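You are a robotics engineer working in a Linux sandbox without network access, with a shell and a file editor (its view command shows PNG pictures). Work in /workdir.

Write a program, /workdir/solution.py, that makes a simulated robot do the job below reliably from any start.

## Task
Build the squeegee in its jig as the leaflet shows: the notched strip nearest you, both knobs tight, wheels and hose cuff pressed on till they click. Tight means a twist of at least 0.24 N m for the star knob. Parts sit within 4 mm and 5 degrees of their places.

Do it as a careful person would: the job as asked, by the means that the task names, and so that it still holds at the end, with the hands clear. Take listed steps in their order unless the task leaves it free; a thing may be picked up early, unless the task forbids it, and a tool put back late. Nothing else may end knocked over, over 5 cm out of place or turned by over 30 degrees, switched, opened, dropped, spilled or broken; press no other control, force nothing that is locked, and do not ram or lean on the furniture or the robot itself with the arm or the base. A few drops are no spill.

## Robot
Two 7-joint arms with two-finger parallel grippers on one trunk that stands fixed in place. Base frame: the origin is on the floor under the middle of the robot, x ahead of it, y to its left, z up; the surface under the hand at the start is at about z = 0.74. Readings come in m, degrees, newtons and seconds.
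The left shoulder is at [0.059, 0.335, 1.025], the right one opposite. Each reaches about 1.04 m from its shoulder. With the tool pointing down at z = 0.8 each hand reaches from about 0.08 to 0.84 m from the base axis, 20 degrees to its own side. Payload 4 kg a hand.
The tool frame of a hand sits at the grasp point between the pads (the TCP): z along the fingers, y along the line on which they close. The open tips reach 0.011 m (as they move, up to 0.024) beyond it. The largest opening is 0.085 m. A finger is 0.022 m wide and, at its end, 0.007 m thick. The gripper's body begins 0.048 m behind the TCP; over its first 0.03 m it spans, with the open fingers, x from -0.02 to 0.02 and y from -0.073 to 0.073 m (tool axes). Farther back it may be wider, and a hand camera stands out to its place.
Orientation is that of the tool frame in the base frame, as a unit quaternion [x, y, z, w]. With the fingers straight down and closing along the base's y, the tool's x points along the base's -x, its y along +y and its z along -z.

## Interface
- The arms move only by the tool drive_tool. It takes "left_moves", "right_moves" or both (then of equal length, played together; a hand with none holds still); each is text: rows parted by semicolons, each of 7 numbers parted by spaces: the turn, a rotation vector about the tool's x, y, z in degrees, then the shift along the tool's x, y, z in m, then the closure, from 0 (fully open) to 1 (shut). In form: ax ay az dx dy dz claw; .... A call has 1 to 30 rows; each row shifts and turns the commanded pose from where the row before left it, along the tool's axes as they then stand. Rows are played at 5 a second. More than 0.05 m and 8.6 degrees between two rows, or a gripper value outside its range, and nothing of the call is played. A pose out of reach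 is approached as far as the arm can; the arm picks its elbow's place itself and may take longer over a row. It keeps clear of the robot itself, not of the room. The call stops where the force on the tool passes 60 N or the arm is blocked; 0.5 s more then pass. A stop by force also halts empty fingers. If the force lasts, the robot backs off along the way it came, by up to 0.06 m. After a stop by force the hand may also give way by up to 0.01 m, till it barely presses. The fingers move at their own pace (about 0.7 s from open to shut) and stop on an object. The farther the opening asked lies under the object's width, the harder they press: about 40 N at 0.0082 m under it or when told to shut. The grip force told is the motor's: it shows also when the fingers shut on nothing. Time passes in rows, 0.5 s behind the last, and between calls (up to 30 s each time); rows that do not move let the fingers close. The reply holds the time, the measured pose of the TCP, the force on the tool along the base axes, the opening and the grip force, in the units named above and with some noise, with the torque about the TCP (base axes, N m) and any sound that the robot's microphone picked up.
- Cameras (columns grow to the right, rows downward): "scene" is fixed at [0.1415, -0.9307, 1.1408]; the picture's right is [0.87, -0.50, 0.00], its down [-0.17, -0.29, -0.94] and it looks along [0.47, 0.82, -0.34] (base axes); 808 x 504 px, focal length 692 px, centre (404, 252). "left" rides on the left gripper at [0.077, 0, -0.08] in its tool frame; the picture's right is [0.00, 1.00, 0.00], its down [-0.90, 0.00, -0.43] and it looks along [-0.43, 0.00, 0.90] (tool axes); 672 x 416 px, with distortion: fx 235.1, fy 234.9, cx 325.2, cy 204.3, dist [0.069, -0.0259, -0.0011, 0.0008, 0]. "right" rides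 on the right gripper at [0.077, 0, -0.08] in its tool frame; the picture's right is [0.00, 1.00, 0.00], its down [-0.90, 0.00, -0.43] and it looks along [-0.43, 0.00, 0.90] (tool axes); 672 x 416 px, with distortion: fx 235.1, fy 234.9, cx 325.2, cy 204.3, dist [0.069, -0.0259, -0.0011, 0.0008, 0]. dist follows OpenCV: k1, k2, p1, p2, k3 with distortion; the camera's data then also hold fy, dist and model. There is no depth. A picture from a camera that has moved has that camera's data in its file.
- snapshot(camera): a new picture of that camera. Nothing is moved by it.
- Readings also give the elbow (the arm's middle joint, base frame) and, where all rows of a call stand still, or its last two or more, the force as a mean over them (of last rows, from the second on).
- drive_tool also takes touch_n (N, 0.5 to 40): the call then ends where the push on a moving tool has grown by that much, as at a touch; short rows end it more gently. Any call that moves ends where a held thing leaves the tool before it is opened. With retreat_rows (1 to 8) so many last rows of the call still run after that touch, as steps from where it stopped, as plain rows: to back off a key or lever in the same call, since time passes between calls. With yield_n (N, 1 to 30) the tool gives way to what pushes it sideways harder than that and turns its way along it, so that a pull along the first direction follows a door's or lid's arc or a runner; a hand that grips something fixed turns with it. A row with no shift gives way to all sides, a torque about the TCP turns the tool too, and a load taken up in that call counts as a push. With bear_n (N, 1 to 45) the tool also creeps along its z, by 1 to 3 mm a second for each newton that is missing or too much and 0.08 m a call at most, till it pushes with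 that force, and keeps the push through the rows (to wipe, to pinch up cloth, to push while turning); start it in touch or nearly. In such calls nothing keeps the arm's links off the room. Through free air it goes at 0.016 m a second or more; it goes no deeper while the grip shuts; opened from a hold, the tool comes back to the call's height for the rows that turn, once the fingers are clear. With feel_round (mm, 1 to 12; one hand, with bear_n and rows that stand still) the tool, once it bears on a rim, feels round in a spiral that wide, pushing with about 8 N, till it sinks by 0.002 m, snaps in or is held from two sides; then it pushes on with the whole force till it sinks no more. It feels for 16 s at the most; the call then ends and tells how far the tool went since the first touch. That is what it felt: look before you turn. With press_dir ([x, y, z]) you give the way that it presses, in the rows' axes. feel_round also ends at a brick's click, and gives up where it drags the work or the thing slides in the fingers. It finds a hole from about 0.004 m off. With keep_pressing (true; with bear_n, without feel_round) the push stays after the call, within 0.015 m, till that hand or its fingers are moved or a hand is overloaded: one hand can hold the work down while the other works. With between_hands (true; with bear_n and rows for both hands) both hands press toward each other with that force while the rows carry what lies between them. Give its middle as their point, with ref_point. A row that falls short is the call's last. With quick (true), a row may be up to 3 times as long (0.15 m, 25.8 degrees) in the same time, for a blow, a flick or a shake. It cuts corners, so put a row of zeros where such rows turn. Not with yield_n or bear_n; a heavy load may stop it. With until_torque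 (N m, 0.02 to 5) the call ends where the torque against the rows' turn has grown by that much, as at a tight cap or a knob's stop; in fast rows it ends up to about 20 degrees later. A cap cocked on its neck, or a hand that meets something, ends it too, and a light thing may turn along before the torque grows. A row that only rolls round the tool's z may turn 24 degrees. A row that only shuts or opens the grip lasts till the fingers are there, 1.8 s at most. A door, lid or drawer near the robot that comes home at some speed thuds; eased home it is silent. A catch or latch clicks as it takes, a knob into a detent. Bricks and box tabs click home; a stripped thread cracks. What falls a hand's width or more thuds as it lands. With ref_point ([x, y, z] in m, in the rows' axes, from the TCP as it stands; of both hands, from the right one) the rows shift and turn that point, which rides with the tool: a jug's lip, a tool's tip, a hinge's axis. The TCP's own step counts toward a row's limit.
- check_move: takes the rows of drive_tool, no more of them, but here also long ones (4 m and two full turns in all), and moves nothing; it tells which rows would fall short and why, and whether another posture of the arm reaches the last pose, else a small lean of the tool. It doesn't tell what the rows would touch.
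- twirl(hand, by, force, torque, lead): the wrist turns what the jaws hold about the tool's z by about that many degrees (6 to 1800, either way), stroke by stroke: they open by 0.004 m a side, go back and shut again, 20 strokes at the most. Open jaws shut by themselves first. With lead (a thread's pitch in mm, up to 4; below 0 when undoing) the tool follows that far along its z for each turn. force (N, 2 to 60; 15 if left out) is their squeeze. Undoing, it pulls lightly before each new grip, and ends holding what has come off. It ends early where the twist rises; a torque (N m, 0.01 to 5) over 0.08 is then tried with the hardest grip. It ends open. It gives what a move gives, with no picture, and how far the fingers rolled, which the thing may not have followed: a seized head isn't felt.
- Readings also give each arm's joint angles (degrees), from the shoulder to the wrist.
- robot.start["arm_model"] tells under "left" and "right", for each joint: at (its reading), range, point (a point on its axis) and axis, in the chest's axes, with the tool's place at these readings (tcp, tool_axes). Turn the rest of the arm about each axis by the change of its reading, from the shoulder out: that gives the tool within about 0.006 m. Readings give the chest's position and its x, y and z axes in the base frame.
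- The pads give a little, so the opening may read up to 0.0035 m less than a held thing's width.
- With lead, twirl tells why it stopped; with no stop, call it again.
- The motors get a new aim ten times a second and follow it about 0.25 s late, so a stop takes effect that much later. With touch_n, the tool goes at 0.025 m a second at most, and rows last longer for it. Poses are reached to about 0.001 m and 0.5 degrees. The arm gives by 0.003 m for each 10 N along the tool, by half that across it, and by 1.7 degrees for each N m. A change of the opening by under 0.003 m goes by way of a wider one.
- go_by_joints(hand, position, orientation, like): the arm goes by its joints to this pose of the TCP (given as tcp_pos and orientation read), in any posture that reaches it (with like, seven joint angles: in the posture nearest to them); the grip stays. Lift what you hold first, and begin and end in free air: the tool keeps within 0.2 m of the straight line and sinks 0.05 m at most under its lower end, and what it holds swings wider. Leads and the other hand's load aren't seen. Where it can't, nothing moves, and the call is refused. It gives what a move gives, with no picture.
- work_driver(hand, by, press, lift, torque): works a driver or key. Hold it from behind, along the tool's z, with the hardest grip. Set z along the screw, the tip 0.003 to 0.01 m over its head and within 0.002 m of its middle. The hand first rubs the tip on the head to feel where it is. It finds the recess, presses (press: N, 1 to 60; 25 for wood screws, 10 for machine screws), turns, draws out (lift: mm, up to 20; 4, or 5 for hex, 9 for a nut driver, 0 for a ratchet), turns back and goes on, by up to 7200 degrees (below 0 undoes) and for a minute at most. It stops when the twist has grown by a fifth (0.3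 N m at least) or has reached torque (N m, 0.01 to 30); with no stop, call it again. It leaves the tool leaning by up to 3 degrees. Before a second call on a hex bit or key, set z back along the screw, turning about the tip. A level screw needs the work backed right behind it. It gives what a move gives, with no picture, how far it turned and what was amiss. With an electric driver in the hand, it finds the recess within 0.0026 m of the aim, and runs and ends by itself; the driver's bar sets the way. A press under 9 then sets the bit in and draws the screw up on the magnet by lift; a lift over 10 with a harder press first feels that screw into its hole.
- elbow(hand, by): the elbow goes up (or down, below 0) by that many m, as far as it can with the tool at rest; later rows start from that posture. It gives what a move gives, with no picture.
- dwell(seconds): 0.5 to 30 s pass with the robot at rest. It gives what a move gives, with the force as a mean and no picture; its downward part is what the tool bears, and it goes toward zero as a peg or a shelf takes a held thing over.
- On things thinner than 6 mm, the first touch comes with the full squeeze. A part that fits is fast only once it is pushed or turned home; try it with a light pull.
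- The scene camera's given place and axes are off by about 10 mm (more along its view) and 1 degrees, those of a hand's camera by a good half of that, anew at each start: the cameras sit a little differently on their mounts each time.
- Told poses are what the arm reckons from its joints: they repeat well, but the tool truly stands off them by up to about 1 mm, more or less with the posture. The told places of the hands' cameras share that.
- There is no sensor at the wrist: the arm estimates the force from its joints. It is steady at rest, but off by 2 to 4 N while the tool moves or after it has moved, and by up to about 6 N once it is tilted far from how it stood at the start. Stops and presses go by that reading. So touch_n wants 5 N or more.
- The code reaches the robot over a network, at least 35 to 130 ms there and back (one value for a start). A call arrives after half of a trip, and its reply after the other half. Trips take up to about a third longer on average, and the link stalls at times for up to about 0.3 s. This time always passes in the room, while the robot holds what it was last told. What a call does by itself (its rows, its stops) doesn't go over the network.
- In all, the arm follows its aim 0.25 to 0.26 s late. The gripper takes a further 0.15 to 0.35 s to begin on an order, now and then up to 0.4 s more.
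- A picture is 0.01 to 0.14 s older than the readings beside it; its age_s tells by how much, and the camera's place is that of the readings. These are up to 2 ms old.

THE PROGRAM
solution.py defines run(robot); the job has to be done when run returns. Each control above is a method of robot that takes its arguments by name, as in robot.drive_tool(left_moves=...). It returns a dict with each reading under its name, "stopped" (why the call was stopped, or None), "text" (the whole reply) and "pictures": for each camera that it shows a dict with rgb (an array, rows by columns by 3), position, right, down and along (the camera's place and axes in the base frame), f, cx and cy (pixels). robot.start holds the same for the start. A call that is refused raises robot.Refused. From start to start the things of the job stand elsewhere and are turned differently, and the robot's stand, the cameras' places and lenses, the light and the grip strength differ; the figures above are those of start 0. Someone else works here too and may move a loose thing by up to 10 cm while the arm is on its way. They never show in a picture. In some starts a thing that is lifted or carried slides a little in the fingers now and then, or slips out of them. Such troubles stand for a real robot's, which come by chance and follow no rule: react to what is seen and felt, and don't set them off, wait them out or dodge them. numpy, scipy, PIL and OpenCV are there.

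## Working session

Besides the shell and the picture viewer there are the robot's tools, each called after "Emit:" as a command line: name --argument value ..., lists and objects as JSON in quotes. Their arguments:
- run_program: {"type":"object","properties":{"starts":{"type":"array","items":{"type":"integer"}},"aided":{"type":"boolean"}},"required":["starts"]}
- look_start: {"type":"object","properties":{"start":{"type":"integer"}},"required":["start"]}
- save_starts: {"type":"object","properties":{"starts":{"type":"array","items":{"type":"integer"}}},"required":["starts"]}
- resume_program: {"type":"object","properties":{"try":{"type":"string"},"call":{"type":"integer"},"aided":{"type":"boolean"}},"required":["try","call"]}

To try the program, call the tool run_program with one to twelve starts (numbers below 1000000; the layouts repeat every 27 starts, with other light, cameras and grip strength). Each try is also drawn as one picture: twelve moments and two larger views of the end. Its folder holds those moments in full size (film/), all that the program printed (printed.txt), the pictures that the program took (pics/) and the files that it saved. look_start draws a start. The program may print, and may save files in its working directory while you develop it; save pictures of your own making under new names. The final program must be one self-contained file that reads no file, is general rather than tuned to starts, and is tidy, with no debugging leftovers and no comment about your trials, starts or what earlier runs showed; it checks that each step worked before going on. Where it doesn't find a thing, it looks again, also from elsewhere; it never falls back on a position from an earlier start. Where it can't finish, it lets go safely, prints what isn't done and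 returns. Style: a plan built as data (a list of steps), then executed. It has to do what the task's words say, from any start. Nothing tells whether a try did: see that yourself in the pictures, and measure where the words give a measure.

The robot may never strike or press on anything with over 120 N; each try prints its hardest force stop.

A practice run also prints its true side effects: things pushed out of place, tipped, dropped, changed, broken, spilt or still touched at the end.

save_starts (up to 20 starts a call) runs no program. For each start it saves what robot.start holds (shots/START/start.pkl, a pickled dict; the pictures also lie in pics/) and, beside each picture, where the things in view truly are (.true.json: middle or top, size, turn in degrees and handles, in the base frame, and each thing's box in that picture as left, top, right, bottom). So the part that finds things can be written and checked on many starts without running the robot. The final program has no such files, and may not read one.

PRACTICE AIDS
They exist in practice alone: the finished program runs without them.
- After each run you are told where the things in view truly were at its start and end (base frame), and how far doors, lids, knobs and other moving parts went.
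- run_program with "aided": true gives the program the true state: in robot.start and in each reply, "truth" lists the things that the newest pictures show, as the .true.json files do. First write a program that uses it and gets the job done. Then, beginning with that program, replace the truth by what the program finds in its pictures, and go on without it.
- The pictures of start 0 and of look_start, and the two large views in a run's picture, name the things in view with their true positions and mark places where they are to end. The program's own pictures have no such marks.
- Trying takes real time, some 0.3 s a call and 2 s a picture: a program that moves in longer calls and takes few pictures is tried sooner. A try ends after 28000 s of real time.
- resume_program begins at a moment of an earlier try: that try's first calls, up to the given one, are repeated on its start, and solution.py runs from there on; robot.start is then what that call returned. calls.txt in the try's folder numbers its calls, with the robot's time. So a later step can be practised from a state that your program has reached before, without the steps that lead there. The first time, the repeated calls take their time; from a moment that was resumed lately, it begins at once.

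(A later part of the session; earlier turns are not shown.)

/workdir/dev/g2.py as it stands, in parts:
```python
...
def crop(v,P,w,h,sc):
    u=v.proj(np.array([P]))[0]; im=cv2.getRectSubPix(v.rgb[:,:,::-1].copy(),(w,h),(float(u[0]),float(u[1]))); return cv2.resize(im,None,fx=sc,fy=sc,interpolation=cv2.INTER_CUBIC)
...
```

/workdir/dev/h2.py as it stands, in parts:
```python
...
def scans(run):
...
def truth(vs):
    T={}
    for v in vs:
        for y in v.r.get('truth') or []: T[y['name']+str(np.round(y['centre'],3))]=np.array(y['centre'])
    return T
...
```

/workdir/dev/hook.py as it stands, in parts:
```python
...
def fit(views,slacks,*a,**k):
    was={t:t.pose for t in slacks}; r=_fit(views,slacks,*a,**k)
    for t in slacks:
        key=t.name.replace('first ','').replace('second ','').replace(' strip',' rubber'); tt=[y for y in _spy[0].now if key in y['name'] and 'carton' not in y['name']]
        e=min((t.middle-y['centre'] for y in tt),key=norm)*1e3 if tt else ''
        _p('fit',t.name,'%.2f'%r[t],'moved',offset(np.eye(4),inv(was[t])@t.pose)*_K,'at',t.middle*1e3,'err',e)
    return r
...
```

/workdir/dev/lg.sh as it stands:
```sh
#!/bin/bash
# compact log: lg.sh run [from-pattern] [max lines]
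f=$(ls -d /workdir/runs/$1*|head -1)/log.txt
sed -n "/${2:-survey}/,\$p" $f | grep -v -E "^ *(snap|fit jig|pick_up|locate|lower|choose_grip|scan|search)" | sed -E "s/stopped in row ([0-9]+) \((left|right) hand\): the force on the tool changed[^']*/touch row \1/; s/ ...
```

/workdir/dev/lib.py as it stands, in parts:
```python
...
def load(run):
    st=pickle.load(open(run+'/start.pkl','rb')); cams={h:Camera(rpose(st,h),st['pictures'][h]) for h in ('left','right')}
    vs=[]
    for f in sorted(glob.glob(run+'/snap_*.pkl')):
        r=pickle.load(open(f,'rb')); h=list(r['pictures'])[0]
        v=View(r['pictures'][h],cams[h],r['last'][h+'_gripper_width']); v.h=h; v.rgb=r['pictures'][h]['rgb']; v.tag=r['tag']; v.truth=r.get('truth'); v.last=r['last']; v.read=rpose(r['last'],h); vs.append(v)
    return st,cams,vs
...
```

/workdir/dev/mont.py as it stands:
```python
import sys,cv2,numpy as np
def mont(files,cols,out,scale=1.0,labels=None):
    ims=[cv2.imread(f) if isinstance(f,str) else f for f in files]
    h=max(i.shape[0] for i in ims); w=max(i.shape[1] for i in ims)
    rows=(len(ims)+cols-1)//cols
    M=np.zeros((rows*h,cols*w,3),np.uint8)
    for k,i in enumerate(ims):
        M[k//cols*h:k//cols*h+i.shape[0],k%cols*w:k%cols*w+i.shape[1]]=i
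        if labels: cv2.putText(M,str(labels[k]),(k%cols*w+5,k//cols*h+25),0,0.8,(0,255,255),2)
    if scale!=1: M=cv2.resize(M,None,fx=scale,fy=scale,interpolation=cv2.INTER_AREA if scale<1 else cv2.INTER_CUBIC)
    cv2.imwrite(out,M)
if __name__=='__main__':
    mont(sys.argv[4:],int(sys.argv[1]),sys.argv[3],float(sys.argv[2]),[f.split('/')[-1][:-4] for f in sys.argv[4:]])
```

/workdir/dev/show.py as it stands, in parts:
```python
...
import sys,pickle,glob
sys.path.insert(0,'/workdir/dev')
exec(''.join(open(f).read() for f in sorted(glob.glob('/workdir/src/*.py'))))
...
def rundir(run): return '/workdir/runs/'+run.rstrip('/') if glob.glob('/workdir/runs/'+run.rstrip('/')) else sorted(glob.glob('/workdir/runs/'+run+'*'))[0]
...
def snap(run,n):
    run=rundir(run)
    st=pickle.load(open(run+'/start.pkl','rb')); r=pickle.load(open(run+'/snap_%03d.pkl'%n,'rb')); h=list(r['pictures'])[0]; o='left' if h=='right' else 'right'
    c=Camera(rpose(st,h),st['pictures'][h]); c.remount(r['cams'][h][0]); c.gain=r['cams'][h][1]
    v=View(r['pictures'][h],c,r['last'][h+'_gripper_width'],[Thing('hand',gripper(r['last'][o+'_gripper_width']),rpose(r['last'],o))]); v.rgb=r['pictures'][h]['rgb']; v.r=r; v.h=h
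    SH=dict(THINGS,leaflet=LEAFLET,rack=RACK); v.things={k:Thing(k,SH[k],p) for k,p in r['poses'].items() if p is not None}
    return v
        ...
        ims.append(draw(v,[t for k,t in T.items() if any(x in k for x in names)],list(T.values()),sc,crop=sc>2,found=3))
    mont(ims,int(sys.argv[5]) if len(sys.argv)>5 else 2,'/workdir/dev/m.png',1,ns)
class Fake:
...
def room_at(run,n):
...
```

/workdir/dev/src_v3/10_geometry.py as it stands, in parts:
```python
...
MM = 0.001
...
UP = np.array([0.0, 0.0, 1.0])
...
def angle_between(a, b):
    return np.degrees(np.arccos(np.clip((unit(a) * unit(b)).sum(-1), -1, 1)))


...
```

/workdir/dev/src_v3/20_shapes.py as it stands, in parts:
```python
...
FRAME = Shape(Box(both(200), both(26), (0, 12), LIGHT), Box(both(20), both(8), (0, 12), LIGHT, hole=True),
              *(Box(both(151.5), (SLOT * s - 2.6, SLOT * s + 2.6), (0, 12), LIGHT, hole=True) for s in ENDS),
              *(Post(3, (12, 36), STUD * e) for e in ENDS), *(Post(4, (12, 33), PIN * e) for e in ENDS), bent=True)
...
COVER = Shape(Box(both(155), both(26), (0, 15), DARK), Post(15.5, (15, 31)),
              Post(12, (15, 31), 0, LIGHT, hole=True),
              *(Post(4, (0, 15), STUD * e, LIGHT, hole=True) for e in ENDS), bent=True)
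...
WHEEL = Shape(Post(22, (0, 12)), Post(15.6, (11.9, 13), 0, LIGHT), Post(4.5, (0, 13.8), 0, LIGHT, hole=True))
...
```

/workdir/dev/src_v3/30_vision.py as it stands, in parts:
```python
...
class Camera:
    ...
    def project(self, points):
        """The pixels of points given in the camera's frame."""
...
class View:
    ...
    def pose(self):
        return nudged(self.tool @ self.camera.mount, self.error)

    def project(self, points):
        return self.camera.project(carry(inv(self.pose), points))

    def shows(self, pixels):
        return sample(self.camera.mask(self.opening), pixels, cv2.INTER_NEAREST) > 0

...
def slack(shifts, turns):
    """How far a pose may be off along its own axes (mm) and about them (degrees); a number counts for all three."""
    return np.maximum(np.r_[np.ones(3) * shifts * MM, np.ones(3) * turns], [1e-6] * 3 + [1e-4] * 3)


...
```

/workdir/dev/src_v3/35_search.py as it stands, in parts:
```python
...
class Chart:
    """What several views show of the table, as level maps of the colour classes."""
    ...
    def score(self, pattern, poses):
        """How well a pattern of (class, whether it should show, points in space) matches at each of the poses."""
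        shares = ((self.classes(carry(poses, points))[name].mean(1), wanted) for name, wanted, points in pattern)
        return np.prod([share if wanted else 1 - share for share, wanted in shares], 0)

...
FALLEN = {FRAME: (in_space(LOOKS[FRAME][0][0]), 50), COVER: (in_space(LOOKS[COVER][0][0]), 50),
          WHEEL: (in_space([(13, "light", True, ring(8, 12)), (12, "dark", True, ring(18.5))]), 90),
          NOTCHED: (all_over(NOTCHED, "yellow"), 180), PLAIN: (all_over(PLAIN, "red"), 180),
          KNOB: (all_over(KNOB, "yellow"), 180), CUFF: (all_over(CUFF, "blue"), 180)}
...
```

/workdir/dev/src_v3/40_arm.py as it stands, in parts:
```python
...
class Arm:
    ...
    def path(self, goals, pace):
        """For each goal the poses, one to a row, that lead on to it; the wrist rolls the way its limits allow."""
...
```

Emit:
run_program --starts '[15,17,18,21,3,7]' --aided true

```text
start 15: the program ran to its end; ended at 1803 s after 682 calls; force stops 0; side effects: none; picture: runs/020_start15/film.png
truly, at the start (base frame, m): squeegee frame middle [0.48, -0.006, 0.758], turned -92.0 degrees; notched rubber strip middle [0.518, 0.255, 0.767], turned -2.0 degrees; plain rubber strip middle [0.522, 0.401, 0.761], turned -175.0 degrees; squeegee cover middle [0.486, -0.315, 0.755], turned -180.0 degrees; star knob middle [0.607, -0.53, 0.751], turned 83.0 degrees; star knob middle [0.698, -0.367, 0.751], turned -97.0 degrees; bumper wheel middle [0.674, -0.493, 0.747], turned -41.0 degrees; bumper wheel middle [0.64, -0.212, 0.747], turned -2.0 degrees; hose cuff middle [0.528, 0.518, 0.762], turned 106.0 degrees; strip rack middle [0.519, 0.286, 0.752], turned -2.0 degrees
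truly, at the end (base frame, m): squeegee frame middle [0.588, -0.011, 0.79], turned -90.0 degrees; notched rubber strip middle [0.58, -0.012, 0.771], turned -90.0 degrees; squeegee cover middle [0.594, -0.011, 0.799], turned -90.0 degrees; star knob middle [0.599, 0.084, 0.81], turned 45.0 degrees; star knob middle [0.596, -0.106, 0.81], turned -132.0 degrees; bumper wheel middle [0.577, -0.191, 0.792], turned -23.0 degrees; bumper wheel middle [0.64, -0.212, 0.747], turned -2.0 degrees; hose cuff middle [0.528, 0.518, 0.762], turned 106.0 degrees; strip rack middle [0.519, 0.286, 0.752], turned -2.0 degrees
(injected drop: notched strip)
Trying to put the notched strip into the near slot: the notched strip slipped out of the fingers.
Trying to put the notched strip into the near slot: the notched strip slipped out of the fingers.
Trying to press the first wheel on: the right hand did not arrive: out of reach.
Trying to press the first wheel on: the second wheel is not where it was.
Trying to press the first wheel on: the second wheel is not where it was.
Trying to press the first wheel on: the second wheel is not where it was.
Trying to press the first wheel on: the second wheel is not where it was.
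Trying to press the first wheel on: the second wheel is not where it was.
Trying to press the first wheel on: the second wheel is not where it was.
Trying to press the first wheel on: the second wheel is not where it was.
Not done: press the first wheel on; press the second wheel on; press the hose cuff on.
calls 682 pictures 225 t 1802.8 cpu 314

start 17: the program ran to its end; ended at 1695 s after 743 calls; force stops 0; side effects: none; picture: runs/020_start17/film.png
truly, at the start (base frame, m): squeegee frame middle [0.474, 0.072, 0.758], turned -93.0 degrees; notched rubber strip middle [0.638, 0.237, 0.766], turned 90.0 degrees; plain rubber strip middle [0.514, 0.461, 0.767], turned 11.0 degrees; squeegee cover middle [0.529, -0.2, 0.755], turned 177.0 degrees; star knob middle [0.379, -0.073, 0.751], turned 2.0 degrees; star knob middle [0.589, -0.395, 0.751], turned -2.0 degrees; bumper wheel middle [0.463, -0.405, 0.747], turned 102.0 degrees; bumper wheel middle [0.439, -0.296, 0.747], turned -115.0 degrees; hose cuff middle [0.442, 0.583, 0.762], turned 172.0 degrees; strip rack middle [0.518, 0.438, 0.752], turned 11.0 degrees
truly, at the end (base frame, m): squeegee frame middle [0.587, 0.091, 0.79], turned -90.0 degrees; notched rubber strip middle [0.58, 0.091, 0.771], turned -90.0 degrees; squeegee cover middle [0.594, 0.092, 0.799], turned -90.0 degrees; star knob middle [0.598, -0.004, 0.81], turned -19.0 degrees; star knob middle [0.752, -0.342, 0.751], turned 52.0 degrees; bumper wheel middle [0.463, -0.405, 0.747], turned 102.0 degrees; bumper wheel middle [0.439, -0.296, 0.747], turned -115.0 degrees; hose cuff middle [0.442, 0.583, 0.762], turned 172.0 degrees; strip rack middle [0.518, 0.438, 0.752], turned 11.0 degrees
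(injected drop: notched strip)
Trying to put the notched strip into the near slot: the notched strip slipped out of the fingers.
Trying to put the notched strip into the near slot: the notched strip is not where it was.
Trying to put the notched strip into the near slot: the notched strip is not where it was.
Trying to put the notched strip into the near slot: the notched strip is not where it was.
(injected drop: first knob)
Trying to screw the first knob tight: the first knob slipped out of the fingers.
Trying to screw the second knob tight: the second knob is not where it was.
Trying to screw the second knob tight: the second knob is not where it was.
Trying to screw the second knob tight: the second knob is not where it was.
Trying to screw the second knob tight: the second knob is not where it was.
Trying to screw the second knob tight: the second knob is not where it was.
Trying to screw the second knob tight: the second knob is not where it was.
Trying to screw the second knob tight: the second knob is not where it was.
Trying to screw the second knob tight: the second knob is not where it was.
Not done: screw the second knob tight; press the first wheel on; press the second wheel on; press the hose cuff on.
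calls 743 pictures 264 t 1695.1 cpu 380

start 18: the program ran to its end; ended at 1032 s after 483 calls; force stops 0; side effects: none; picture: runs/020_start18/film.png
truly, at the start (base frame, m): squeegee frame middle [0.403, 0.0, 0.758], turned -104.0 degrees; notched rubber strip middle [0.507, 0.251, 0.767], turned 4.0 degrees; plain rubber strip middle [0.504, 0.305, 0.767], turned 4.0 degrees; squeegee cover middle [0.493, -0.334, 0.755], turned -174.0 degrees; star knob middle [0.538, -0.531, 0.751], turned -124.0 degrees; star knob middle [0.485, -0.47, 0.751], turned 177.0 degrees; bumper wheel middle [0.661, -0.15, 0.747], turned -28.0 degrees; bumper wheel middle [0.469, -0.539, 0.747], turned 3.0 degrees; hose cuff middle [0.394, 0.392, 0.762], turned 160.0 degrees; strip rack middle [0.505, 0.281, 0.752], turned 4.0 degrees; leaflet middle [0.83, -0.078, 0.873], turned -97.0 degrees
truly, at the end (base frame, m): squeegee frame middle [0.522, -0.006, 0.796], turned -93.0 degrees; notched rubber strip middle [0.507, 0.251, 0.767], turned 4.0 degrees; plain rubber strip middle [0.504, 0.305, 0.767], turned 4.0 degrees; squeegee cover middle [0.493, -0.334, 0.755], turned -174.0 degrees; star knob middle [0.538, -0.531, 0.751], turned -124.0 degrees; star knob middle [0.485, -0.47, 0.751], turned 177.0 degrees; bumper wheel middle [0.661, -0.15, 0.747], turned -28.0 degrees; bumper wheel middle [0.469, -0.539, 0.747], turned 3.0 degrees; hose cuff middle [0.394, 0.392, 0.762], turned 160.0 degrees; strip rack middle [0.505, 0.281, 0.752], turned 4.0 degrees
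(injected drop: frame)
Trying to lay the frame into the jig: the frame slipped out of the fingers.
Trying to lay the frame into the jig: the frame was not found.
Trying to lay the frame into the jig: the frame was not found.
Trying to lay the frame into the jig: the frame was not found.
Trying to lay the frame into the jig: the frame was not found.
Trying to lay the frame into the jig: the frame was not found.
Trying to lay the frame into the jig: the frame was not found.
Trying to lay the frame into the jig: the frame was not found.
Not done: lay the frame into the jig; put the notched strip into the near slot; put the plain strip into the far slot; lay the cover on; screw the first knob tight; screw the second knob tight; press the first wheel on; press the second wheel on; press the hose cuff on.
calls 483 pictures 219 t 1031.6 cpu 353

start 21: the program ran to its end; ended at 2078 s after 996 calls; force stops 0; side effects: none; picture: runs/020_start21/film.png
truly, at the start (base frame, m): squeegee frame middle [0.454, -0.063, 0.758], turned -90.0 degrees; notched rubber strip middle [0.53, 0.205, 0.767], turned -3.0 degrees; plain rubber strip middle [0.533, 0.259, 0.767], turned -3.0 degrees; squeegee cover middle [0.486, -0.327, 0.755], turned 0.0 degrees; star knob middle [0.426, -0.46, 0.751], turned 165.0 degrees; star knob middle [0.519, -0.41, 0.751], turned -153.0 degrees; bumper wheel middle [0.669, -0.106, 0.747], turned -73.0 degrees; bumper wheel middle [0.734, -0.311, 0.747], turned -11.0 degrees; hose cuff middle [0.505, 0.408, 0.762], turned -4.0 degrees; strip rack middle [0.532, 0.236, 0.752], turned -3.0 degrees
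truly, at the end (base frame, m): squeegee frame middle [0.538, -0.061, 0.79], turned -90.0 degrees; notched rubber strip middle [0.531, -0.059, 0.771], turned -90.0 degrees; squeegee cover middle [0.545, -0.062, 0.799], turned -91.0 degrees; star knob middle [0.547, -0.153, 0.81], turned 103.0 degrees; star knob middle [0.54, -0.212, 0.813], turned -169.0 degrees; bumper wheel middle [0.669, -0.106, 0.747], turned -73.0 degrees; bumper wheel middle [0.734, -0.311, 0.747], turned -11.0 degrees; hose cuff middle [0.505, 0.408, 0.762], turned -4.0 degrees; strip rack middle [0.532, 0.235, 0.752], turned -3.0 degrees
(injected drop: first knob)
Trying to screw the first knob tight: the first knob slipped out of the fingers.
Trying to screw the first knob tight: the right hand did not arrive: stopped in row 4 (right hand): the force on the tool changed by as much as was asked; the commanded pose now lies on the row's line, as far along as the tool got.
Trying to screw the first knob tight: the right hand did not arrive: stopped in row 4 (right hand): the force on the tool changed by as much as was asked; the commanded pose now lies on the row's line, as far along as the tool got.
Trying to screw the first knob tight: the right hand did not arrive: stopped in row 4 (right hand): the force on the tool changed by as much as was asked; the commanded pose now lies on the row's line, as far along as the tool got.
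Trying to screw the second knob tight: the second knob was not found.
Trying to screw the second knob tight: the second knob was not found.
Trying to screw the second knob tight: the second knob was not found.
Trying to screw the second knob tight: the second knob was not found.
Trying to screw the second knob tight: the second knob was not found.
Trying to screw the second knob tight: the second knob was not found.
Trying to screw the second knob tight: the second knob was not found.
Trying to screw the second knob tight: the second knob was not found.
Not done: screw the second knob tight; press the first wheel on; press the second wheel on; press the hose cuff on.
calls 996 pictures 389 t 2077.7 cpu 433

start 3: the program ran to its end; ended at 1460 s after 658 calls; force stops 0; side effects: none; picture: runs/020_start3/film.png
truly, at the start (base frame, m): squeegee frame middle [0.342, -0.13, 0.758], turned 97.0 degrees; notched rubber strip middle [0.421, 0.192, 0.767], turned -2.0 degrees; plain rubber strip middle [0.426, 0.129, 0.761], turned -177.0 degrees; squeegee cover middle [0.679, -0.506, 0.755], turned 110.0 degrees; star knob middle [0.535, -0.308, 0.751], turned -58.0 degrees; star knob middle [0.453, -0.566, 0.751], turned 80.0 degrees; bumper wheel middle [0.457, -0.368, 0.747], turned -135.0 degrees; bumper wheel middle [0.564, -0.125, 0.747], turned 130.0 degrees; hose cuff middle [0.423, 0.342, 0.762], turned 179.0 degrees; strip rack middle [0.422, 0.223, 0.752], turned -2.0 degrees; leaflet middle [0.767, 0.007, 0.873], turned -78.0 degrees
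truly, at the end (base frame, m): squeegee frame middle [0.487, -0.111, 0.79], turned -90.0 degrees; notched rubber strip middle [0.48, -0.112, 0.771], turned -90.0 degrees; squeegee cover middle [0.494, -0.112, 0.799], turned -90.0 degrees; star knob middle [0.496, -0.206, 0.81], turned -94.0 degrees; star knob middle [0.306, -0.155, 0.756], turned -102.0 degrees; bumper wheel middle [0.457, -0.368, 0.747], turned -135.0 degrees; bumper wheel middle [0.564, -0.125, 0.747], turned 130.0 degrees; hose cuff middle [0.423, 0.342, 0.762], turned 179.0 degrees; strip rack middle [0.422, 0.223, 0.752], turned -2.0 degrees
(injected drop: second knob)
Trying to screw the second knob tight: the second knob slipped out of the fingers.
Trying to screw the second knob tight: the second knob was not found.
Trying to screw the second knob tight: the second knob was not found.
Trying to screw the second knob tight: the second knob was not found.
Trying to screw the second knob tight: the second knob was not found.
Trying to screw the second knob tight: the second knob was not found.
Trying to screw the second knob tight: the second knob was not found.
Trying to screw the second knob tight: the second knob was not found.
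Not done: screw the second knob tight; press the first wheel on; press the second wheel on; press the hose cuff on.
calls 658 pictures 259 t 1460.2 cpu 283

start 7: the program ran to its end; ended at 1479 s after 658 calls; force stops 0; side effects: none; picture: runs/020_start7/film.png
truly, at the start (base frame, m): squeegee frame middle [0.511, 0.02, 0.758], turned 101.0 degrees; notched rubber strip middle [0.651, 0.296, 0.767], turned -6.0 degrees; plain rubber strip middle [0.656, 0.349, 0.767], turned -6.0 degrees; squeegee cover middle [0.558, -0.28, 0.755], turned 177.0 degrees; star knob middle [0.503, -0.469, 0.751], turned -20.0 degrees; star knob middle [0.75, -0.274, 0.751], turned 168.0 degrees; bumper wheel middle [0.64, -0.385, 0.747], turned 69.0 degrees; bumper wheel middle [0.865, -0.354, 0.747], turned 82.0 degrees; hose cuff middle [0.626, 0.484, 0.762], turned 106.0 degrees; strip rack middle [0.654, 0.326, 0.752], turned -6.0 degrees
truly, at the end (base frame, m): squeegee frame middle [0.638, -0.009, 0.79], turned -90.0 degrees; notched rubber strip middle [0.63, -0.009, 0.771], turned -90.0 degrees; plain rubber strip middle [0.66, -0.01, 0.771], turned -90.0 degrees; squeegee cover middle [0.644, -0.01, 0.799], turned -90.0 degrees; star knob middle [0.648, -0.105, 0.81], turned -58.0 degrees; star knob middle [0.756, -0.232, 0.751], turned -6.0 degrees; bumper wheel middle [0.64, -0.385, 0.747], turned 69.0 degrees; bumper wheel middle [0.865, -0.354, 0.747], turned 82.0 degrees; hose cuff middle [0.626, 0.484, 0.762], turned 106.0 degrees; strip rack middle [0.654, 0.326, 0.752], turned -6.0 degrees
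Trying to put the plain strip into the far slot: the plain strip slipped out of the fingers.
(injected drop: first knob)
Trying to screw the first knob tight: the first knob slipped out of the fingers.
Trying to screw the second knob tight: the second knob is not where it was.
Trying to screw the second knob tight: the second knob is not where it was.
Trying to screw the second knob tight: the second knob is not where it was.
Trying to screw the second knob tight: the second knob is not where it was.
Trying to screw the second knob tight: the second knob is not where it was.
Trying to screw the second knob tight: there is no free way for the right hand.
Trying to screw the second knob tight: there is no free way for the right hand.
Trying to screw the second knob tight: there is no free way for the right hand.
Trying to take the hands clear: there is no free way for the right hand.
Trying to take the hands clear: there is no free way for the right hand.
Trying to take the hands clear: there is no free way for the right hand.
Not done: screw the second knob tight; press the first wheel on; press the second wheel on; press the hose cuff on.
calls 658 pictures 227 t 1478.8 cpu 283
```

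```bash
cd /workdir; dev/lg.sh 020_start15 "install first wheel" 75
```

```text
 install first wheel (t=1160.5)
 put_in first wheel (t=1160.5)
 take first wheel (t=1160.5)
 fit first wheel 0.85 moved [-0.39 -0.21 0.78 0.08 -0.02 0. ] at [ 673.94 -493.52 747.28] err [-0.06 -0.52 0.28]
 -> right [ 673.93 -493.54 764.75 81. 0.01 -0.08] cost 0.0 True open 0.056 []
 close_on right first wheel (t=1171.6)
 fit first wheel 0.83 moved [-0.35 0.84 0.55 0.09 -0.03 0. ] at [ 673.57 -492.69 747.84] err [-0.43 0.31 0.84]
 misfit [317.52 43.87] [260.11 182.1 -43.87 -0. -0. 108.18]
 bring_in right first wheel (t=1179.9)
 line_up right frame (t=1190.6)
 fit first wheel 0.82 moved [-0.54 0.21 -1.07 0.43 -0.6 0. ] at [ 575.65 -190.42 830.55] err [-0.35 0.58 0.55]
 fit first wheel 0.81 moved [ 0.01 0.06 -0.21 0.1 -0.04 0. ] at [ 575.65 -190.38 830.35] err [-0.35 0.62 0.35]
 fit frame 0.61 moved [-0.11 0.26 0. -0. -0. 0.1 ] at [586.5 -11.08 790. ] err [-1.5 -0.08 -0. ]
 -> in hand [-0.52 0.27 -1.28 0.53 -0.65 0. ] move [ 1.31 0.28 -38.85 0. -0. 0. ]
 INJECTED OFFSET [-0.99 -2.3 ]
 click right (t=1193.4)
 thread right (t=1193.4)
 [396 right t=1196.8] [ 577.2 -191.1 811.3] F [0.1, 2.6, 4.8] w 0.044 []
 -> left 1.0
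 -> True
 [397 right t=1198.6] [ 577.2 -190.4 810.4] F [-2.3, 1.0, 17.6] w 0.044 ['heard: snap']
 -> True
 TROUBLE the right hand did not arrive: out of reach
 TROUBLE the right hand did not arrive: out of reach
 withdraw (t=1202.0)
 take_stock (t=1257.1)
 fit cuff 0.83 moved [ 0.3 1.29 -0. 0. 0. 0. ] at [527.75 518.8 762. ] err [-0.25 0.8 -0. ]
 fit first wheel 0.95 moved [ 0.48 -1.17 0. 0. -0. 0. ] at [ 640.46 -211.18 746.5 ] err [ 0.46 0.82 -0.5 ]
 fit second wheel 0.69 moved [-0.75 -1.06 -0. 0. -0. 0. ] at [556.74 176.45 746.5 ] err [-20.26 367.45 -45.5 ]
 fit second wheel 0.62 moved [-2.26 -0.07 -0. 0. -0. 0. ] at [ 555.25 -202.69 746.5 ] err [-21.75 -11.69 -45.5 ]
 fit second wheel 0.41 moved [ 2.54 -0.55 -0. 0. 0. -0. ] at [ 592.51 -200.68 746.5 ] err [-47.49 11.32 -0.5 ]
 fit second wheel 0.00 moved [ 0. 0. -0. -0. -0. 0.] at [ 217.98 -711.74 811.12] err [-359.02 -520.74 19.12]
 fit second wheel 0.00 moved [ 0. -0. -0. -0. 0. -0.] at [ 587.21 -175.1 809.08] err [10.21 15.9 17.08]
 fit second wheel 0.00 moved [-0. 0. 0. -0. -0. 0.] at [ 198.21 -726.22 803.72] err [-378.79 -535.22 11.72]
 fit second wheel 0.00 moved [0. 0. 0. 0. 0. 0.] at [ 256.01 -687.82 847.76] err [-320.99 -496.82 55.76]
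 fit second wheel 0.10 moved [ 0.7 -0.95 0.85 1.38 -0.91 0. ] at [ 206.74 -725.71 799.63] err [-370.26 -534.71 7.63]
 fit second wheel 0.00 moved [0. 0. 0. 0. 0. 0.] at [ 187.63 -730.88 784.02] err [-389.37 -539.88 -7.98]
 install first wheel (t=1257.1)
 put_in first wheel (t=1257.1)
 put_aside second wheel (t=1257.1)
 take second wheel (t=1257.1)
 fit second wheel 0.32 moved [ 1.41 -0.76 -0.21 0.01 -0.02 0. ] at [558.13 175.67 746.29] err [-18.87 366.67 -45.71]
 TROUBLE the second wheel is not where it was
 TROUBLE the second wheel is not where it was
 TROUBLE the second wheel is not where it was
 TROUBLE the second wheel is not where it was
 TROUBLE the second wheel is not where it was
 withdraw (t=1299.7)
 take_stock (t=1348.8)
 fit cuff 0.85 moved [ 0.56 -0.96 -0. 0. 0. -0. ] at [528.01 519.01 762. ] err [ 0.01 1.01 -0. ]
 fit first wheel 0.96 moved [ 0.39 1.06 0. 0. -0. -0. ] at [ 640.39 -211.44 746.5 ] err [ 0.39 0.56 -0.5 ]
 fit second wheel 0.52 moved [-0.77 -3.11 0. 0. 0. -0. ] at [556.57 176.93 746.5 ] err [-20.43 367.93 -45.5 ]
 fit second wheel 0.76 moved [-2.99 2.13 -0. -0. -0. 0. ] at [ 554.44 -202.98 746.5 ] err [-22.56 -11.98 -45.5 ]
 fit second wheel 0.12 moved [-1.53 0.98 1.68 4.77 -3.45 -0. ] at [736.4 639.06 818.3 ] err [159.4 830.06 26.3 ]
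 fit second wheel 0.00 moved [ 0. -0. 0. 0. 0. -0.] at [1038.46 43.2 830.7 ] err [398.46 255.2 83.7 ]
 fit second wheel 0.19 moved [-2.3 -0.79 1.51 -0.68 2.04 -0. ] at [373.36 739.5 752.45] err [-203.64 930.5 -39.55]
 fit second wheel 0.00 moved [ 0. 0. 0. -0. 0. 0.] at [379.59 741.08 762.77] err [-197.41 932.08 -29.23]
 fit second wheel 0.01 moved [-0.31 0.66 -0.16 -0.48 -0.23 -0. ] at [ 187.86 -792.33 773.53] err [-389.14 -601.33 -18.47]
 fit second wheel 0.00 moved [ 0. -0. 0. 0. 0. 0.] at [1026.24 -236.13 823.05] err [386.24 -24.13 76.05]
 install first wheel (t=1348.8)
 put_in first wheel (t=1348.8)
 put_aside second wheel (t=1348.8)
 take second wheel (t=1348.8)
 fit second wheel 0.26 moved [-0.22 -0.2 -0. 0. -0. -0. ] at [ 554.22 -203.19 746.5 ] err [-22.78 -12.19 -45.5 ]
 TROUBLE the second wheel is not where it was
 TROUBLE the second wheel is not where it was
 TROUBLE the second wheel is not where it was
 TROUBLE the second wheel is not where it was
 TROUBLE the second wheel is not where it was
 withdraw (t=1376.6)
 take_stock (t=1424.0)
 fit cuff 0.84 moved [ 0.51 1.5 -0. 0. 0. -0. ] at [527.96 519.02 762. ] err [-0.04 1.02 -0. ]
 fit first wheel 0.96 moved [ 0.31 0.95 0. 0. -0. -0. ] at [ 640.31 -211.55 746.5 ] err [ 0.31 0.45 -0.5 ]
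 fit second wheel 0.55 moved [ 1.39 -3.26 -0. 0. 0. -0. ] at [556.56 176.82 746.5 ] err [-20.44 367.82 -45.5 ]
 fit second wheel 0.79 moved [ 1.21 3.05 -0. -0. 0. -0. ] at [591.05 183.11 746.5 ] err [ 14.05 374.11 -45.5 ]
```

```bash
cd /workdir && dev/lg.sh 020_start17 "INJECTED DROP notched" 400 | grep -E "notched|TROUBLE|take_stock|->" | awk '!s[$0]++' | head -50; echo ......; dev/lg.sh 020_start17 "install second knob" 60 | awk '!s[$0]++' | head -40
```

```text
 INJECTED DROP notched strip [596.47 107.61 911.71]
 TROUBLE the notched strip slipped out of the fingers
 take_stock (t=279.3)
 fit notched strip 0.56 moved [ 4.87 15.3 2.76 13.28 -0.81 0.23] at [584.6 98.38 763.09] err [ 5.6 -0.62 -16.91]
 fit notched strip 0.56 moved [-3.9 8.15 -2.07 -7.98 -1.16 -0.58] at [583.65 98.11 763.7 ] err [ 4.65 -0.89 -16.3 ]
 fit notched strip 0.39 moved [ 3.28 -10.34 -1.09 0.61 1.62 -4.07] at [582.9 99.1 765.09] err [ 3.9 0.1 -14.91]
 fit notched strip 0.40 moved [ -4.17 -12.33 0.63 -0.86 1.5 3.84] at [583.18 99.5 766.49] err [ 4.18 0.5 -13.51]
 fit notched strip 0.28 moved [ 1.86 -1.42 2.43 4.89 -0.69 -0.1 ] at [581.69 101.22 787.33] err [2.69 2.22 7.33]
 fit notched strip 0.24 moved [-1.56 0.21 -4.79 -2.23 -0.47 0.35] at [578.82 99.3 783.5 ] err [-0.18 0.3 3.5 ]
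 fit notched strip 0.30 moved [ 0.07 1.11 -3.44 1.13 -0.83 0.26] at [579.63 95.21 760.85] err [ 0.63 -3.79 -19.15]
 fit notched strip 0.19 moved [-0.11 1.66 2.57 3.96 0.09 1.23] at [573.89 97.69 789.83] err [-5.11 -1.31 9.83]
 fit notched strip 0.16 moved [-1.23 -1.9 -0.47 1.76 1.66 0.26] at [571.09 95.54 774.46] err [-7.91 -3.46 -5.54]
 fit notched strip 0.20 moved [ 2.52 -0.7 1.16 1.73 3.03 -1.59] at [573.1 93.63 775.74] err [-5.9 -5.37 -4.26]
 fit notched strip 0.21 moved [-3.47 1.07 -1.13 1.31 2.74 -0.71] at [579.75 99.69 793.21] err [ 0.75 0.69 13.21]
 install notched strip (t=279.3)
 put_in notched strip (t=279.3)
 take notched strip (t=279.3)
 fit notched strip 0.33 moved [-0.78 -2.01 -2.19 -0.45 -0.19 -0.07] at [582.38 96.52 761.59] err [ 3.38 -2.48 -18.41]
 fit notched strip 0.48 moved [ 0.11 1.18 3.21 6.62 -0.14 0.51] at [582.13 97.19 762.21] err [ 3.13 -1.81 -17.79]
 TROUBLE the notched strip is not where it was
 take_stock (t=358.7)
 fit notched strip 0.54 moved [-4.41 6.61 -1.21 -8.47 -0.75 0.16] at [584.59 98.32 762.36] err [ 5.59 -0.68 -17.64]
 fit notched strip 0.59 moved [ 4.57 16.01 2.1 14.8 -0.26 0.3 ] at [585.5 98.93 763.31] err [ 6.5 -0.07 -16.69]
 fit notched strip 0.39 moved [ -4.28 -10.65 0.92 1.02 1.48 3.3 ] at [583.28 99.34 765.53] err [ 4.28 0.34 -14.47]
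 fit notched strip 0.39 moved [ 3.48 -10.21 -1.21 0.13 1.61 -3.99] at [582.95 98.9 764.79] err [ 3.95 -0.1 -15.21]
 fit notched strip 0.26 moved [-0.39 0.79 6.13 0.27 -2.12 0.13] at [580.96 99.35 775.88] err [ 1.96 0.35 -4.12]
 fit notched strip 0.35 moved [ 1.5 4.29 1.75 5.7 0.08 -1.3 ] at [575.26 97.03 774.3 ] err [-3.74 -1.97 -5.7 ]
 fit notched strip 0.29 moved [-1.91 -1.76 -2.09 -5.38 -0.58 0.48] at [577.38 97.23 774.54] err [-1.62 -1.77 -5.46]
 fit notched strip 0.21 moved [-0.94 3.86 0.52 5.17 0.14 0.9 ] at [573.99 96.95 787.83] err [-5.01 -2.05 7.83]
 fit notched strip 0.31 moved [ 2.36 4.96 2.82 11.16 2.68 -1.33] at [580.56 97.26 778.23] err [ 1.56 -1.74 -1.77]
 fit notched strip 0.26 moved [-2.64 -1.02 -2.49 -3.81 0.74 0.5 ] at [580.16 95.93 777.35] err [ 1.16 -3.07 -2.65]
 fit notched strip 0.11 moved [-2.86 0.63 -6.05 -1.64 -0.63 -0.64] at [565.51 117.92 785.71] err [-13.49 18.92 5.71]
 fit notched strip 0.15 moved [ 4.52 1.76 1.22 1.35 -0.41 0.84] at [567.48 115.55 781.82] err [-11.52 16.55 1.82]
 install notched strip (t=358.7)
 put_in notched strip (t=358.7)
 take notched strip (t=358.7)
 fit notched strip 0.49 moved [ 6.09 -3.9 2.1 -0.31 -0.38 -2.23] at [587.01 93.42 759.13] err [ 8.01 -5.58 -20.87]
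 fit notched strip 0.41 moved [-6.29 -3.24 -1.41 3.45 -0.33 2.66] at [587.46 93.24 758.46] err [ 8.46 -5.76 -21.54]
 take_stock (t=440.3)
 fit notched strip 0.55 moved [ 7.77 11.03 2.94 17.29 -0.99 -0.84] at [584.06 98.95 757.55] err [ 5.06 -0.05 -22.45]
 fit notched strip 0.55 moved [-6.47 4.28 -0.89 -8.06 -1.13 -0.22] at [583.35 98.92 759.87] err [ 4.35 -0.08 -20.13]
 fit notched strip 0.16 moved [-7.82 -7.45 -0.22 -3.92 1.11 0.66] at [577.02 111.67 760.48] err [ -1.98 12.67 -19.52]
 fit notched strip 0.10 moved [ 0.34 -8.51 0.73 5.61 1.44 1.51] at [579.76 106.16 765.08] err [ 0.76 7.16 -14.92]
 fit notched strip 0.57 moved [-6.55 4.86 -0.3 -7.08 -1.08 -0.06] at [583.8 99.11 760.05] err [ 4.8 0.11 -19.95]
 fit notched strip 0.56 moved [ 7.56 11.23 1.42 13.15 -0.94 -0.4 ] at [584.41 99.23 759.07] err [ 5.41 0.23 -20.93]
 fit notched strip 0.05 moved [ 1.57 -6.48 0.86 7.53 1.3 0.92] at [579.51 107.23 763.73] err [ 0.51 8.23 -16.27]
 fit notched strip 0.12 moved [-10.7 -9.22 -0.65 -5.11 1.47 -0.45] at [575.46 114.14 761.79] err [ -3.54 15.14 -18.21]
 fit notched strip 0.31 moved [ 0.11 -4.04 -0.63 -10.15 1.12 0.21] at [584.92 101.85 772.89] err [ 5.92 2.85 -7.11]
 fit notched strip 0.29 moved [-0.6 1.43 -1.79 5.26 1.15 -0.38] at [584.6 101.89 770.8 ] err [ 5.6 2.89 -9.2 ]
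 fit notched strip 0.24 moved [-1.14 -1.13 0.97 3.64 -0.54 1.05] at [584.71 99.98 767.59] err [ 5.71 0.98 -12.41]
......
 install second knob (t=1139.0)
 put_in second knob (t=1139.0)
 take second knob (t=1139.0)
 fit second knob 0.37 moved [ 1.03 -2.1 0.21 0.03 0.01 0.85] at [ 751.98 -341.61 751.71] err [-0.02 0.39 0.71]
 fit second knob 0.17 moved [ 0.72 0.26 -0.38 0.01 0.01 -4.15] at [ 749.23 -340.11 751.12] err [-2.77 1.89 0.12]
 fit second knob 0.21 moved [ 0.67 -1.51 -0.46 0.06 0. 1.94] at [ 749.95 -339.91 751.04] err [-2.05 2.09 0.04]
 TROUBLE the second knob is not where it was
 withdraw (t=1155.8)
 take_stock (t=1202.7)
 fit cuff 0.81 moved [-5.05 7.67 -0. 0. 0. 0. ] at [442.06 584.89 762. ] err [ 0.06 1.89 -0. ]
 fit second knob 0.32 moved [ 0.64 0. 0. 0. -0. 0.56] at [ 747.06 -342.41 751.5 ] err [-4.94 -0.41 0.5 ]
 fit second knob 0.33 moved [ 0.88 -1.63 -0. 0. -0. 2.91] at [ 747.76 -342.89 751.5 ] err [-4.24 -0.89 0.5 ]
 fit second knob 0.59 moved [ 2.9 -2.85 -0. -0. 0. 1.42] at [ 749.93 -340.99 751.5 ] err [-2.07 1.01 0.5 ]
 fit second knob 0.00 moved [-0. -0. 0. 0. -0. -0.] at [ 949.67 -415.27 808.88] err [197.67 -73.27 57.88]
 fit second knob 0.00 moved [-0. 0. 0. 0. -0. 0.] at [ 949.5 -414.75 809.09] err [197.5 -72.75 58.09]
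 fit second knob 0.00 moved [-0. 0. 0. 0. -0. -0.] at [ 949.5 -414.15 809.13] err [197.5 -72.15 58.13]
 fit second knob 0.00 moved [-0. 0. 0. -0. -0. -0.] at [ 946.4 -413.1 802.42] err [194.4 -71.1 51.42]
 fit second knob 0.00 moved [ 0. -0. 0. -0. -0. -0.] at [ 946.08 -412.73 802.76] err [194.08 -70.73 51.76]
 fit second knob 0.00 moved [ 0. 0. -0. -0. 0. 0.] at [ 945.68 -412.57 803.17] err [193.68 -70.57 52.17]
 fit second knob 0.00 moved [ 0. 0. -0. -0. 0. -0.] at [ 960.8 -391.29 797.34] err [208.8 -49.29 46.34]
 fit second knob 0.00 moved [ 0. 0. -0. 0. 0. -0.] at [ 960.91 -390.74 797.15] err [208.91 -48.74 46.15]
 fit second knob 0.00 moved [ 0. 0. 0. -0. 0. 0.] at [ 961.19 -390.32 796.84] err [209.19 -48.32 45.84]
 fit second knob 0.00 moved [0. 0. 0. 0. 0. 0.] at [ 958.22 -392.43 790.32] err [206.22 -50.43 39.32]
 fit second knob 0.00 moved [-0. 0. 0. 0. 0. 0.] at [ 958.15 -391.84 790.3 ] err [206.15 -49.84 39.3 ]
 fit second knob 0.00 moved [-0. 0. 0. 0. 0. -0.] at [ 957.91 -391.31 790.45] err [205.91 -49.31 39.45]
 fit second knob 0.00 moved [ 0. 0. 0. -0. -0. 0.] at [ 991.56 -390.08 768.79] err [239.56 -48.08 17.79]
 fit second knob 0.00 moved [ 0. -0. 0. -0. -0. -0.] at [ 991.99 -390.02 768.39] err [239.99 -48.02 17.39]
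 fit second knob 0.00 moved [ 0. 0. -0. -0. 0. 0.] at [ 992.36 -389.73 768.02] err [240.36 -47.73 17.02]
 fit second knob 0.00 moved [-0.08 0.02 2.15 -0.19 -0.84 0. ] at [ 994.87 -387.01 771.91] err [242.87 -45.01 20.91]
 fit second knob 0.00 moved [ 0. 0. 0. 0. -0. -0.] at [ 996.72 -386.71 773.14] err [244.72 -44.71 22.14]
 fit second knob 0.00 moved [ 0. 0. 0. -0. 0. -0.] at [ 997.07 -387.11 772.88] err [245.07 -45.11 21.88]
 fit second knob 0.00 moved [ 0. 0. 0. 0. -0. 0.] at [ 989.54 -418.8 771.2 ] err [237.54 -76.8 20.2 ]
 fit second knob 0.00 moved [-0. 0. 0. 0. -0. 0.] at [ 989.6 -418.22 771.09] err [237.6 -76.22 20.09]
 fit second knob 0.00 moved [ 0. 0. -0. -0. -0. 0.] at [ 989.83 -417.73 770.84] err [237.83 -75.73 19.84]
 fit second knob 0.00 moved [-0. 0. 0. -0. 0. 0.] at [ 986.98 -419.24 764.1 ] err [234.98 -77.24 13.1 ]
 fit second knob 0.00 moved [-0. 0. 0. 0. -0. 0.] at [ 986.86 -418.67 764.16] err [234.86 -76.67 13.16]
 fit second knob 0.00 moved [-0. 0. 0. -0. -0. -0.] at [ 986.57 -418.19 764.37] err [234.57 -76.19 13.37]
 fit second knob 0.00 moved [-0. -0. 0. -0. -0. -0.] at [ 980.09 -422.15 781.75] err [228.09 -80.15 30.75]
 fit second knob 0.00 moved [-0. 0. 0. -0. 0. -0.] at [ 980.22 -421.62 781.53] err [228.22 -79.62 30.53]
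 fit second knob 0.00 moved [ 0. 0. 0. -0. 0. -0.] at [ 980.19 -421.03 781.48] err [228.19 -79.03 30.48]
```

```bash
cd /workdir && cat > dev/crop.py <<'EOF'
# crop.py RUN:x,y,z:first-last[:halfsize mm] ... -> crops of the best views of a point (mm), one row per argument
import sys; sys.path.insert(0,'/workdir/dev')
from show import *
rows=[]
for a in sys.argv[1:]:
    run,p,rg,*h=a.split(':'); p=np.array(eval(p))*MM; lo,hi=map(int,rg.split('-')); h=float(h[0])*MM if h else .04
    vs=[(n,snap(run,n)) for n in range(lo,hi+1)]; vs=[(n,v) for n,v in vs if v.shows(v.project(p[None]))[0]]; vs.sort(key=lambda x:norm(x[1].pose[:3,3]-p)); ims=[]
    for n,v in vs[:5]:
        c=v.project(p[None])[0]; s=int(h*235/norm(v.pose[:3,3]-p)*2.4); im=cv2.getRectSubPix(v.rgb[:,:,::-1].copy(),(s,s),tuple(map(float,c))); im=cv2.resize(im,(250,250),interpolation=cv2.INTER_CUBIC); cv2.putText(im,str(n),(3,18),0,.6,(0,255,255),1); ims.append(im)
    rows.append(np.hstack(ims+[np.zeros((250,250,3),np.uint8)]*(5-len(ims))))
cv2.imwrite('/workdir/dev/m.png',np.vstack(rows))
EOF
for r in 17 18 21 3 7; do echo $r $(ls runs/020_start$r/snap_* | wc -l) $(grep -A3 "INJECTED DROP" runs/020_start$r/log.txt | grep -E "INJ" | tr -s ' '); done; grep -n -B1 -A30 "INJECTED DROP notched" runs/020_start17/log.txt | grep snap | head -2
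python3 dev/crop.py 020_start17:579,99,780:48-66:150 020_start17:752,-342,751:245-264 020_start18:522,-6,796:200-219:200 020_start21:540,-212,813:370-389:50 020_start3:306,-155,756:240-259:50
```

```text
17 264 INJECTED DROP notched strip [596.47 107.61 911.71] INJECTED DROP first knob [ 589.85 -244.51 831.14]
18 219 INJECTED DROP frame [511.08 -8.42 833.61]
21 389 INJECTED DROP first knob [ 543.41 -184.67 838.86]
3 259 INJECTED DROP second knob [ 479.86 -218.23 851.45]
7 227 INJECTED DROP first knob [ 721.49 -223.91 829.16]
122-   snap 37 left call 127
123-   snap 38 left call 129
```

View /workdir/dev/m.png

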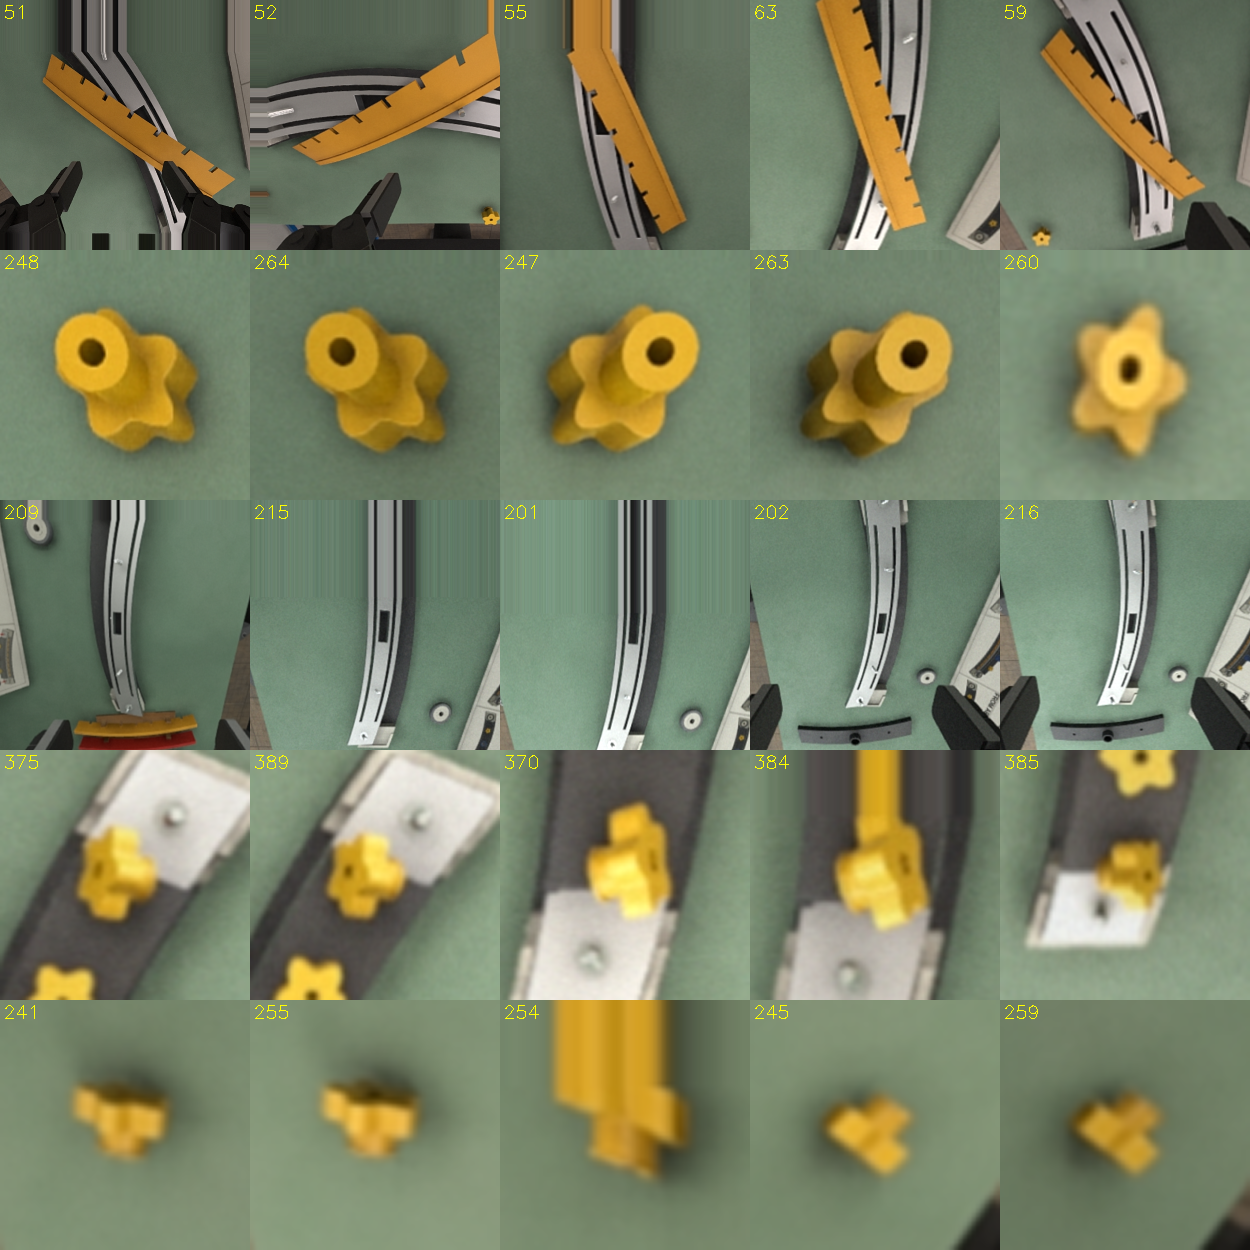

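```bash
cd /workdir && cat > dev/cases.py <<'EOF'
# builds dev/cases.pkl: for each scan after a slip: run, snaps, name, true centre, best pose by brute force
import sys,re; sys.path.insert(0,'/workdir/dev')
from h2 import *
import os
C=pickle.load(open('/workdir/dev/cases.pkl','rb')) if os.path.exists('/workdir/dev/cases.pkl') else {}
for run in sys.argv[1:]:
    S,N=scans(run); last=0; name=None; slips=[]
    for l in open(rundir(run)+'/log.txt'):
        w=l.split()
        if w and w[0]=='snap': last=int(w[1])
        m=re.match(r' *TROUBLE the (.*) slipped',l)
        if m and (last,m[1]) not in slips: slips.append((last,m[1]))
    for last,name in slips:
        ns=next((s for s in S if s[0]>last),None)
        if ns is None or (run,ns[0]) in C: continue
        vs=[snap(run,n) for n in ns]; room=room_at(run,ns[0]); t=room.things[name]; drop=t.middle
        key=name.replace('first ','').replace('second ','').replace(' strip',' rubber'); tt=[c for n,c in truth(vs).items() if key in n and 'carton' not in n]
        tt=[c for c in tt if all(norm(o.middle-c)>.012 for o in room.scene if o is not t and o.shape is t.shape)]
        if not tt: print(run,name,'no truth'); continue
        c=tt[0]; scene=[o for o in room.scene if o is not t]; near=sorted(vs,key=lambda v:norm(v.pose[:3,3]-c))[:6]; ch=Chart(vs); mid=np.mean(t.shape.bounds,0)
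        P=np.tile(np.eye(4),(4000,1,1)); P[:,:3,:3]=Rotation.random(4000,random_state=0).as_matrix(); P[:,:3,3]=c-P[:,:3,:3]@mid
        if t.shape in(FRAME,COVER,WHEEL): P=P[P[:,2,2]>.8]
        sc=ch.score(FALLEN[t.shape][0],P); best=(0,None)
        for p in P[np.argsort(-sc)[:25]]:
            t.pose=p
            for _ in range(2): a=fit(near,{t:slack(5,8)},scene,(8,6,4,2,1.5))[t]
            for v in vs: v.error=np.zeros(6)
            if a>best[0] and norm(t.middle-c)<.009: best=a,t.pose
        C[run,ns[0]]=dict(run=run,ns=ns,name=name,c=c,pose=best[1],drop=drop); t.pose=best[1]
        print(run,ns[0],name,'drop',(drop*1e3).round(),'lands',c*1e3,'agree %.2f'%best[0],*(() if t.pose is None else ('tilt %.0f'%angle_between(t.pose[:3,2],UP),'score %.2f'%ch.score(FALLEN[t.shape][0],t.pose[None])[0])),flush=True)
pickle.dump(C,open('/workdir/dev/cases.pkl','wb'))
EOF
timeout 570 python3 dev/cases.py $(cd runs; ls -d 019_* 020_*)
```

```text
019_start1 71 second knob drop [ 476. -148.  826.] lands [ 476. -151.  751.] agree 0.93 tilt 6 score 0.98
019_start11 41 notched strip drop [641.  88. 864.] lands [613.  46. 786.] agree 0.97 tilt 132 score 0.98
019_start14 66 first knob drop [ 548. -105.  839.] lands [ 470. -110.  751.] agree 0.88 tilt 7 score 0.97
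019_start5 24 frame drop [588. -11. 837.] lands [564.  -8. 774.] agree 0.91 tilt 8 score 0.93
019_start6 36 notched strip drop [760. 186. 791.] lands [724. 188. 753.] agree 0.85 tilt 102 score 0.97
019_start6 67 plain strip drop [636. 556. 861.] lands [644. 596. 753.] agree 0.98 tilt 86 score 0.81
019_start6 103 first knob drop [ 665. -131.  838.] lands [ 714. -237.  753.] agree 0.92 tilt 88 score 0.98
020_start15 34 notched strip drop [537. 164. 867.] lands [530. 147. 775.] agree 0.98 tilt 90 score 0.97
020_start15 51 notched strip drop [529. 146. 805.] lands [530. 146. 775.] agree 0.98 tilt 89 score 0.98
020_start17 37 notched strip drop [597. 108. 912.] lands [579.  99. 780.] agree 0.98 tilt 106 score 0.98
020_start17 129 first knob drop [ 590. -244.  831.] lands [ 752. -342.  751.] agree 0.85 tilt 174 score 0.98
020_start18 24 frame drop [511.  -8. 833.] lands [522.  -6. 796.] agree 0.87 tilt 14 score 0.76
020_start21 56 first knob drop [ 544. -184.  839.] lands [ 546. -179.  815.] agree 0.91 tilt 93 score 0.96
020_start3 64 second knob drop [ 479. -218.  851.] lands [ 306. -155.  756.] agree 0.72 tilt 91 score 0.94
020_start7 40 plain strip drop [661.  -9. 854.] lands [673.  -7. 786.] agree 0.98 tilt 41 score 0.67
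020_start7 75 first knob drop [ 722. -224.  829.] lands [ 756. -230.  751.] agree 0.86 tilt 176 score 0.98
```

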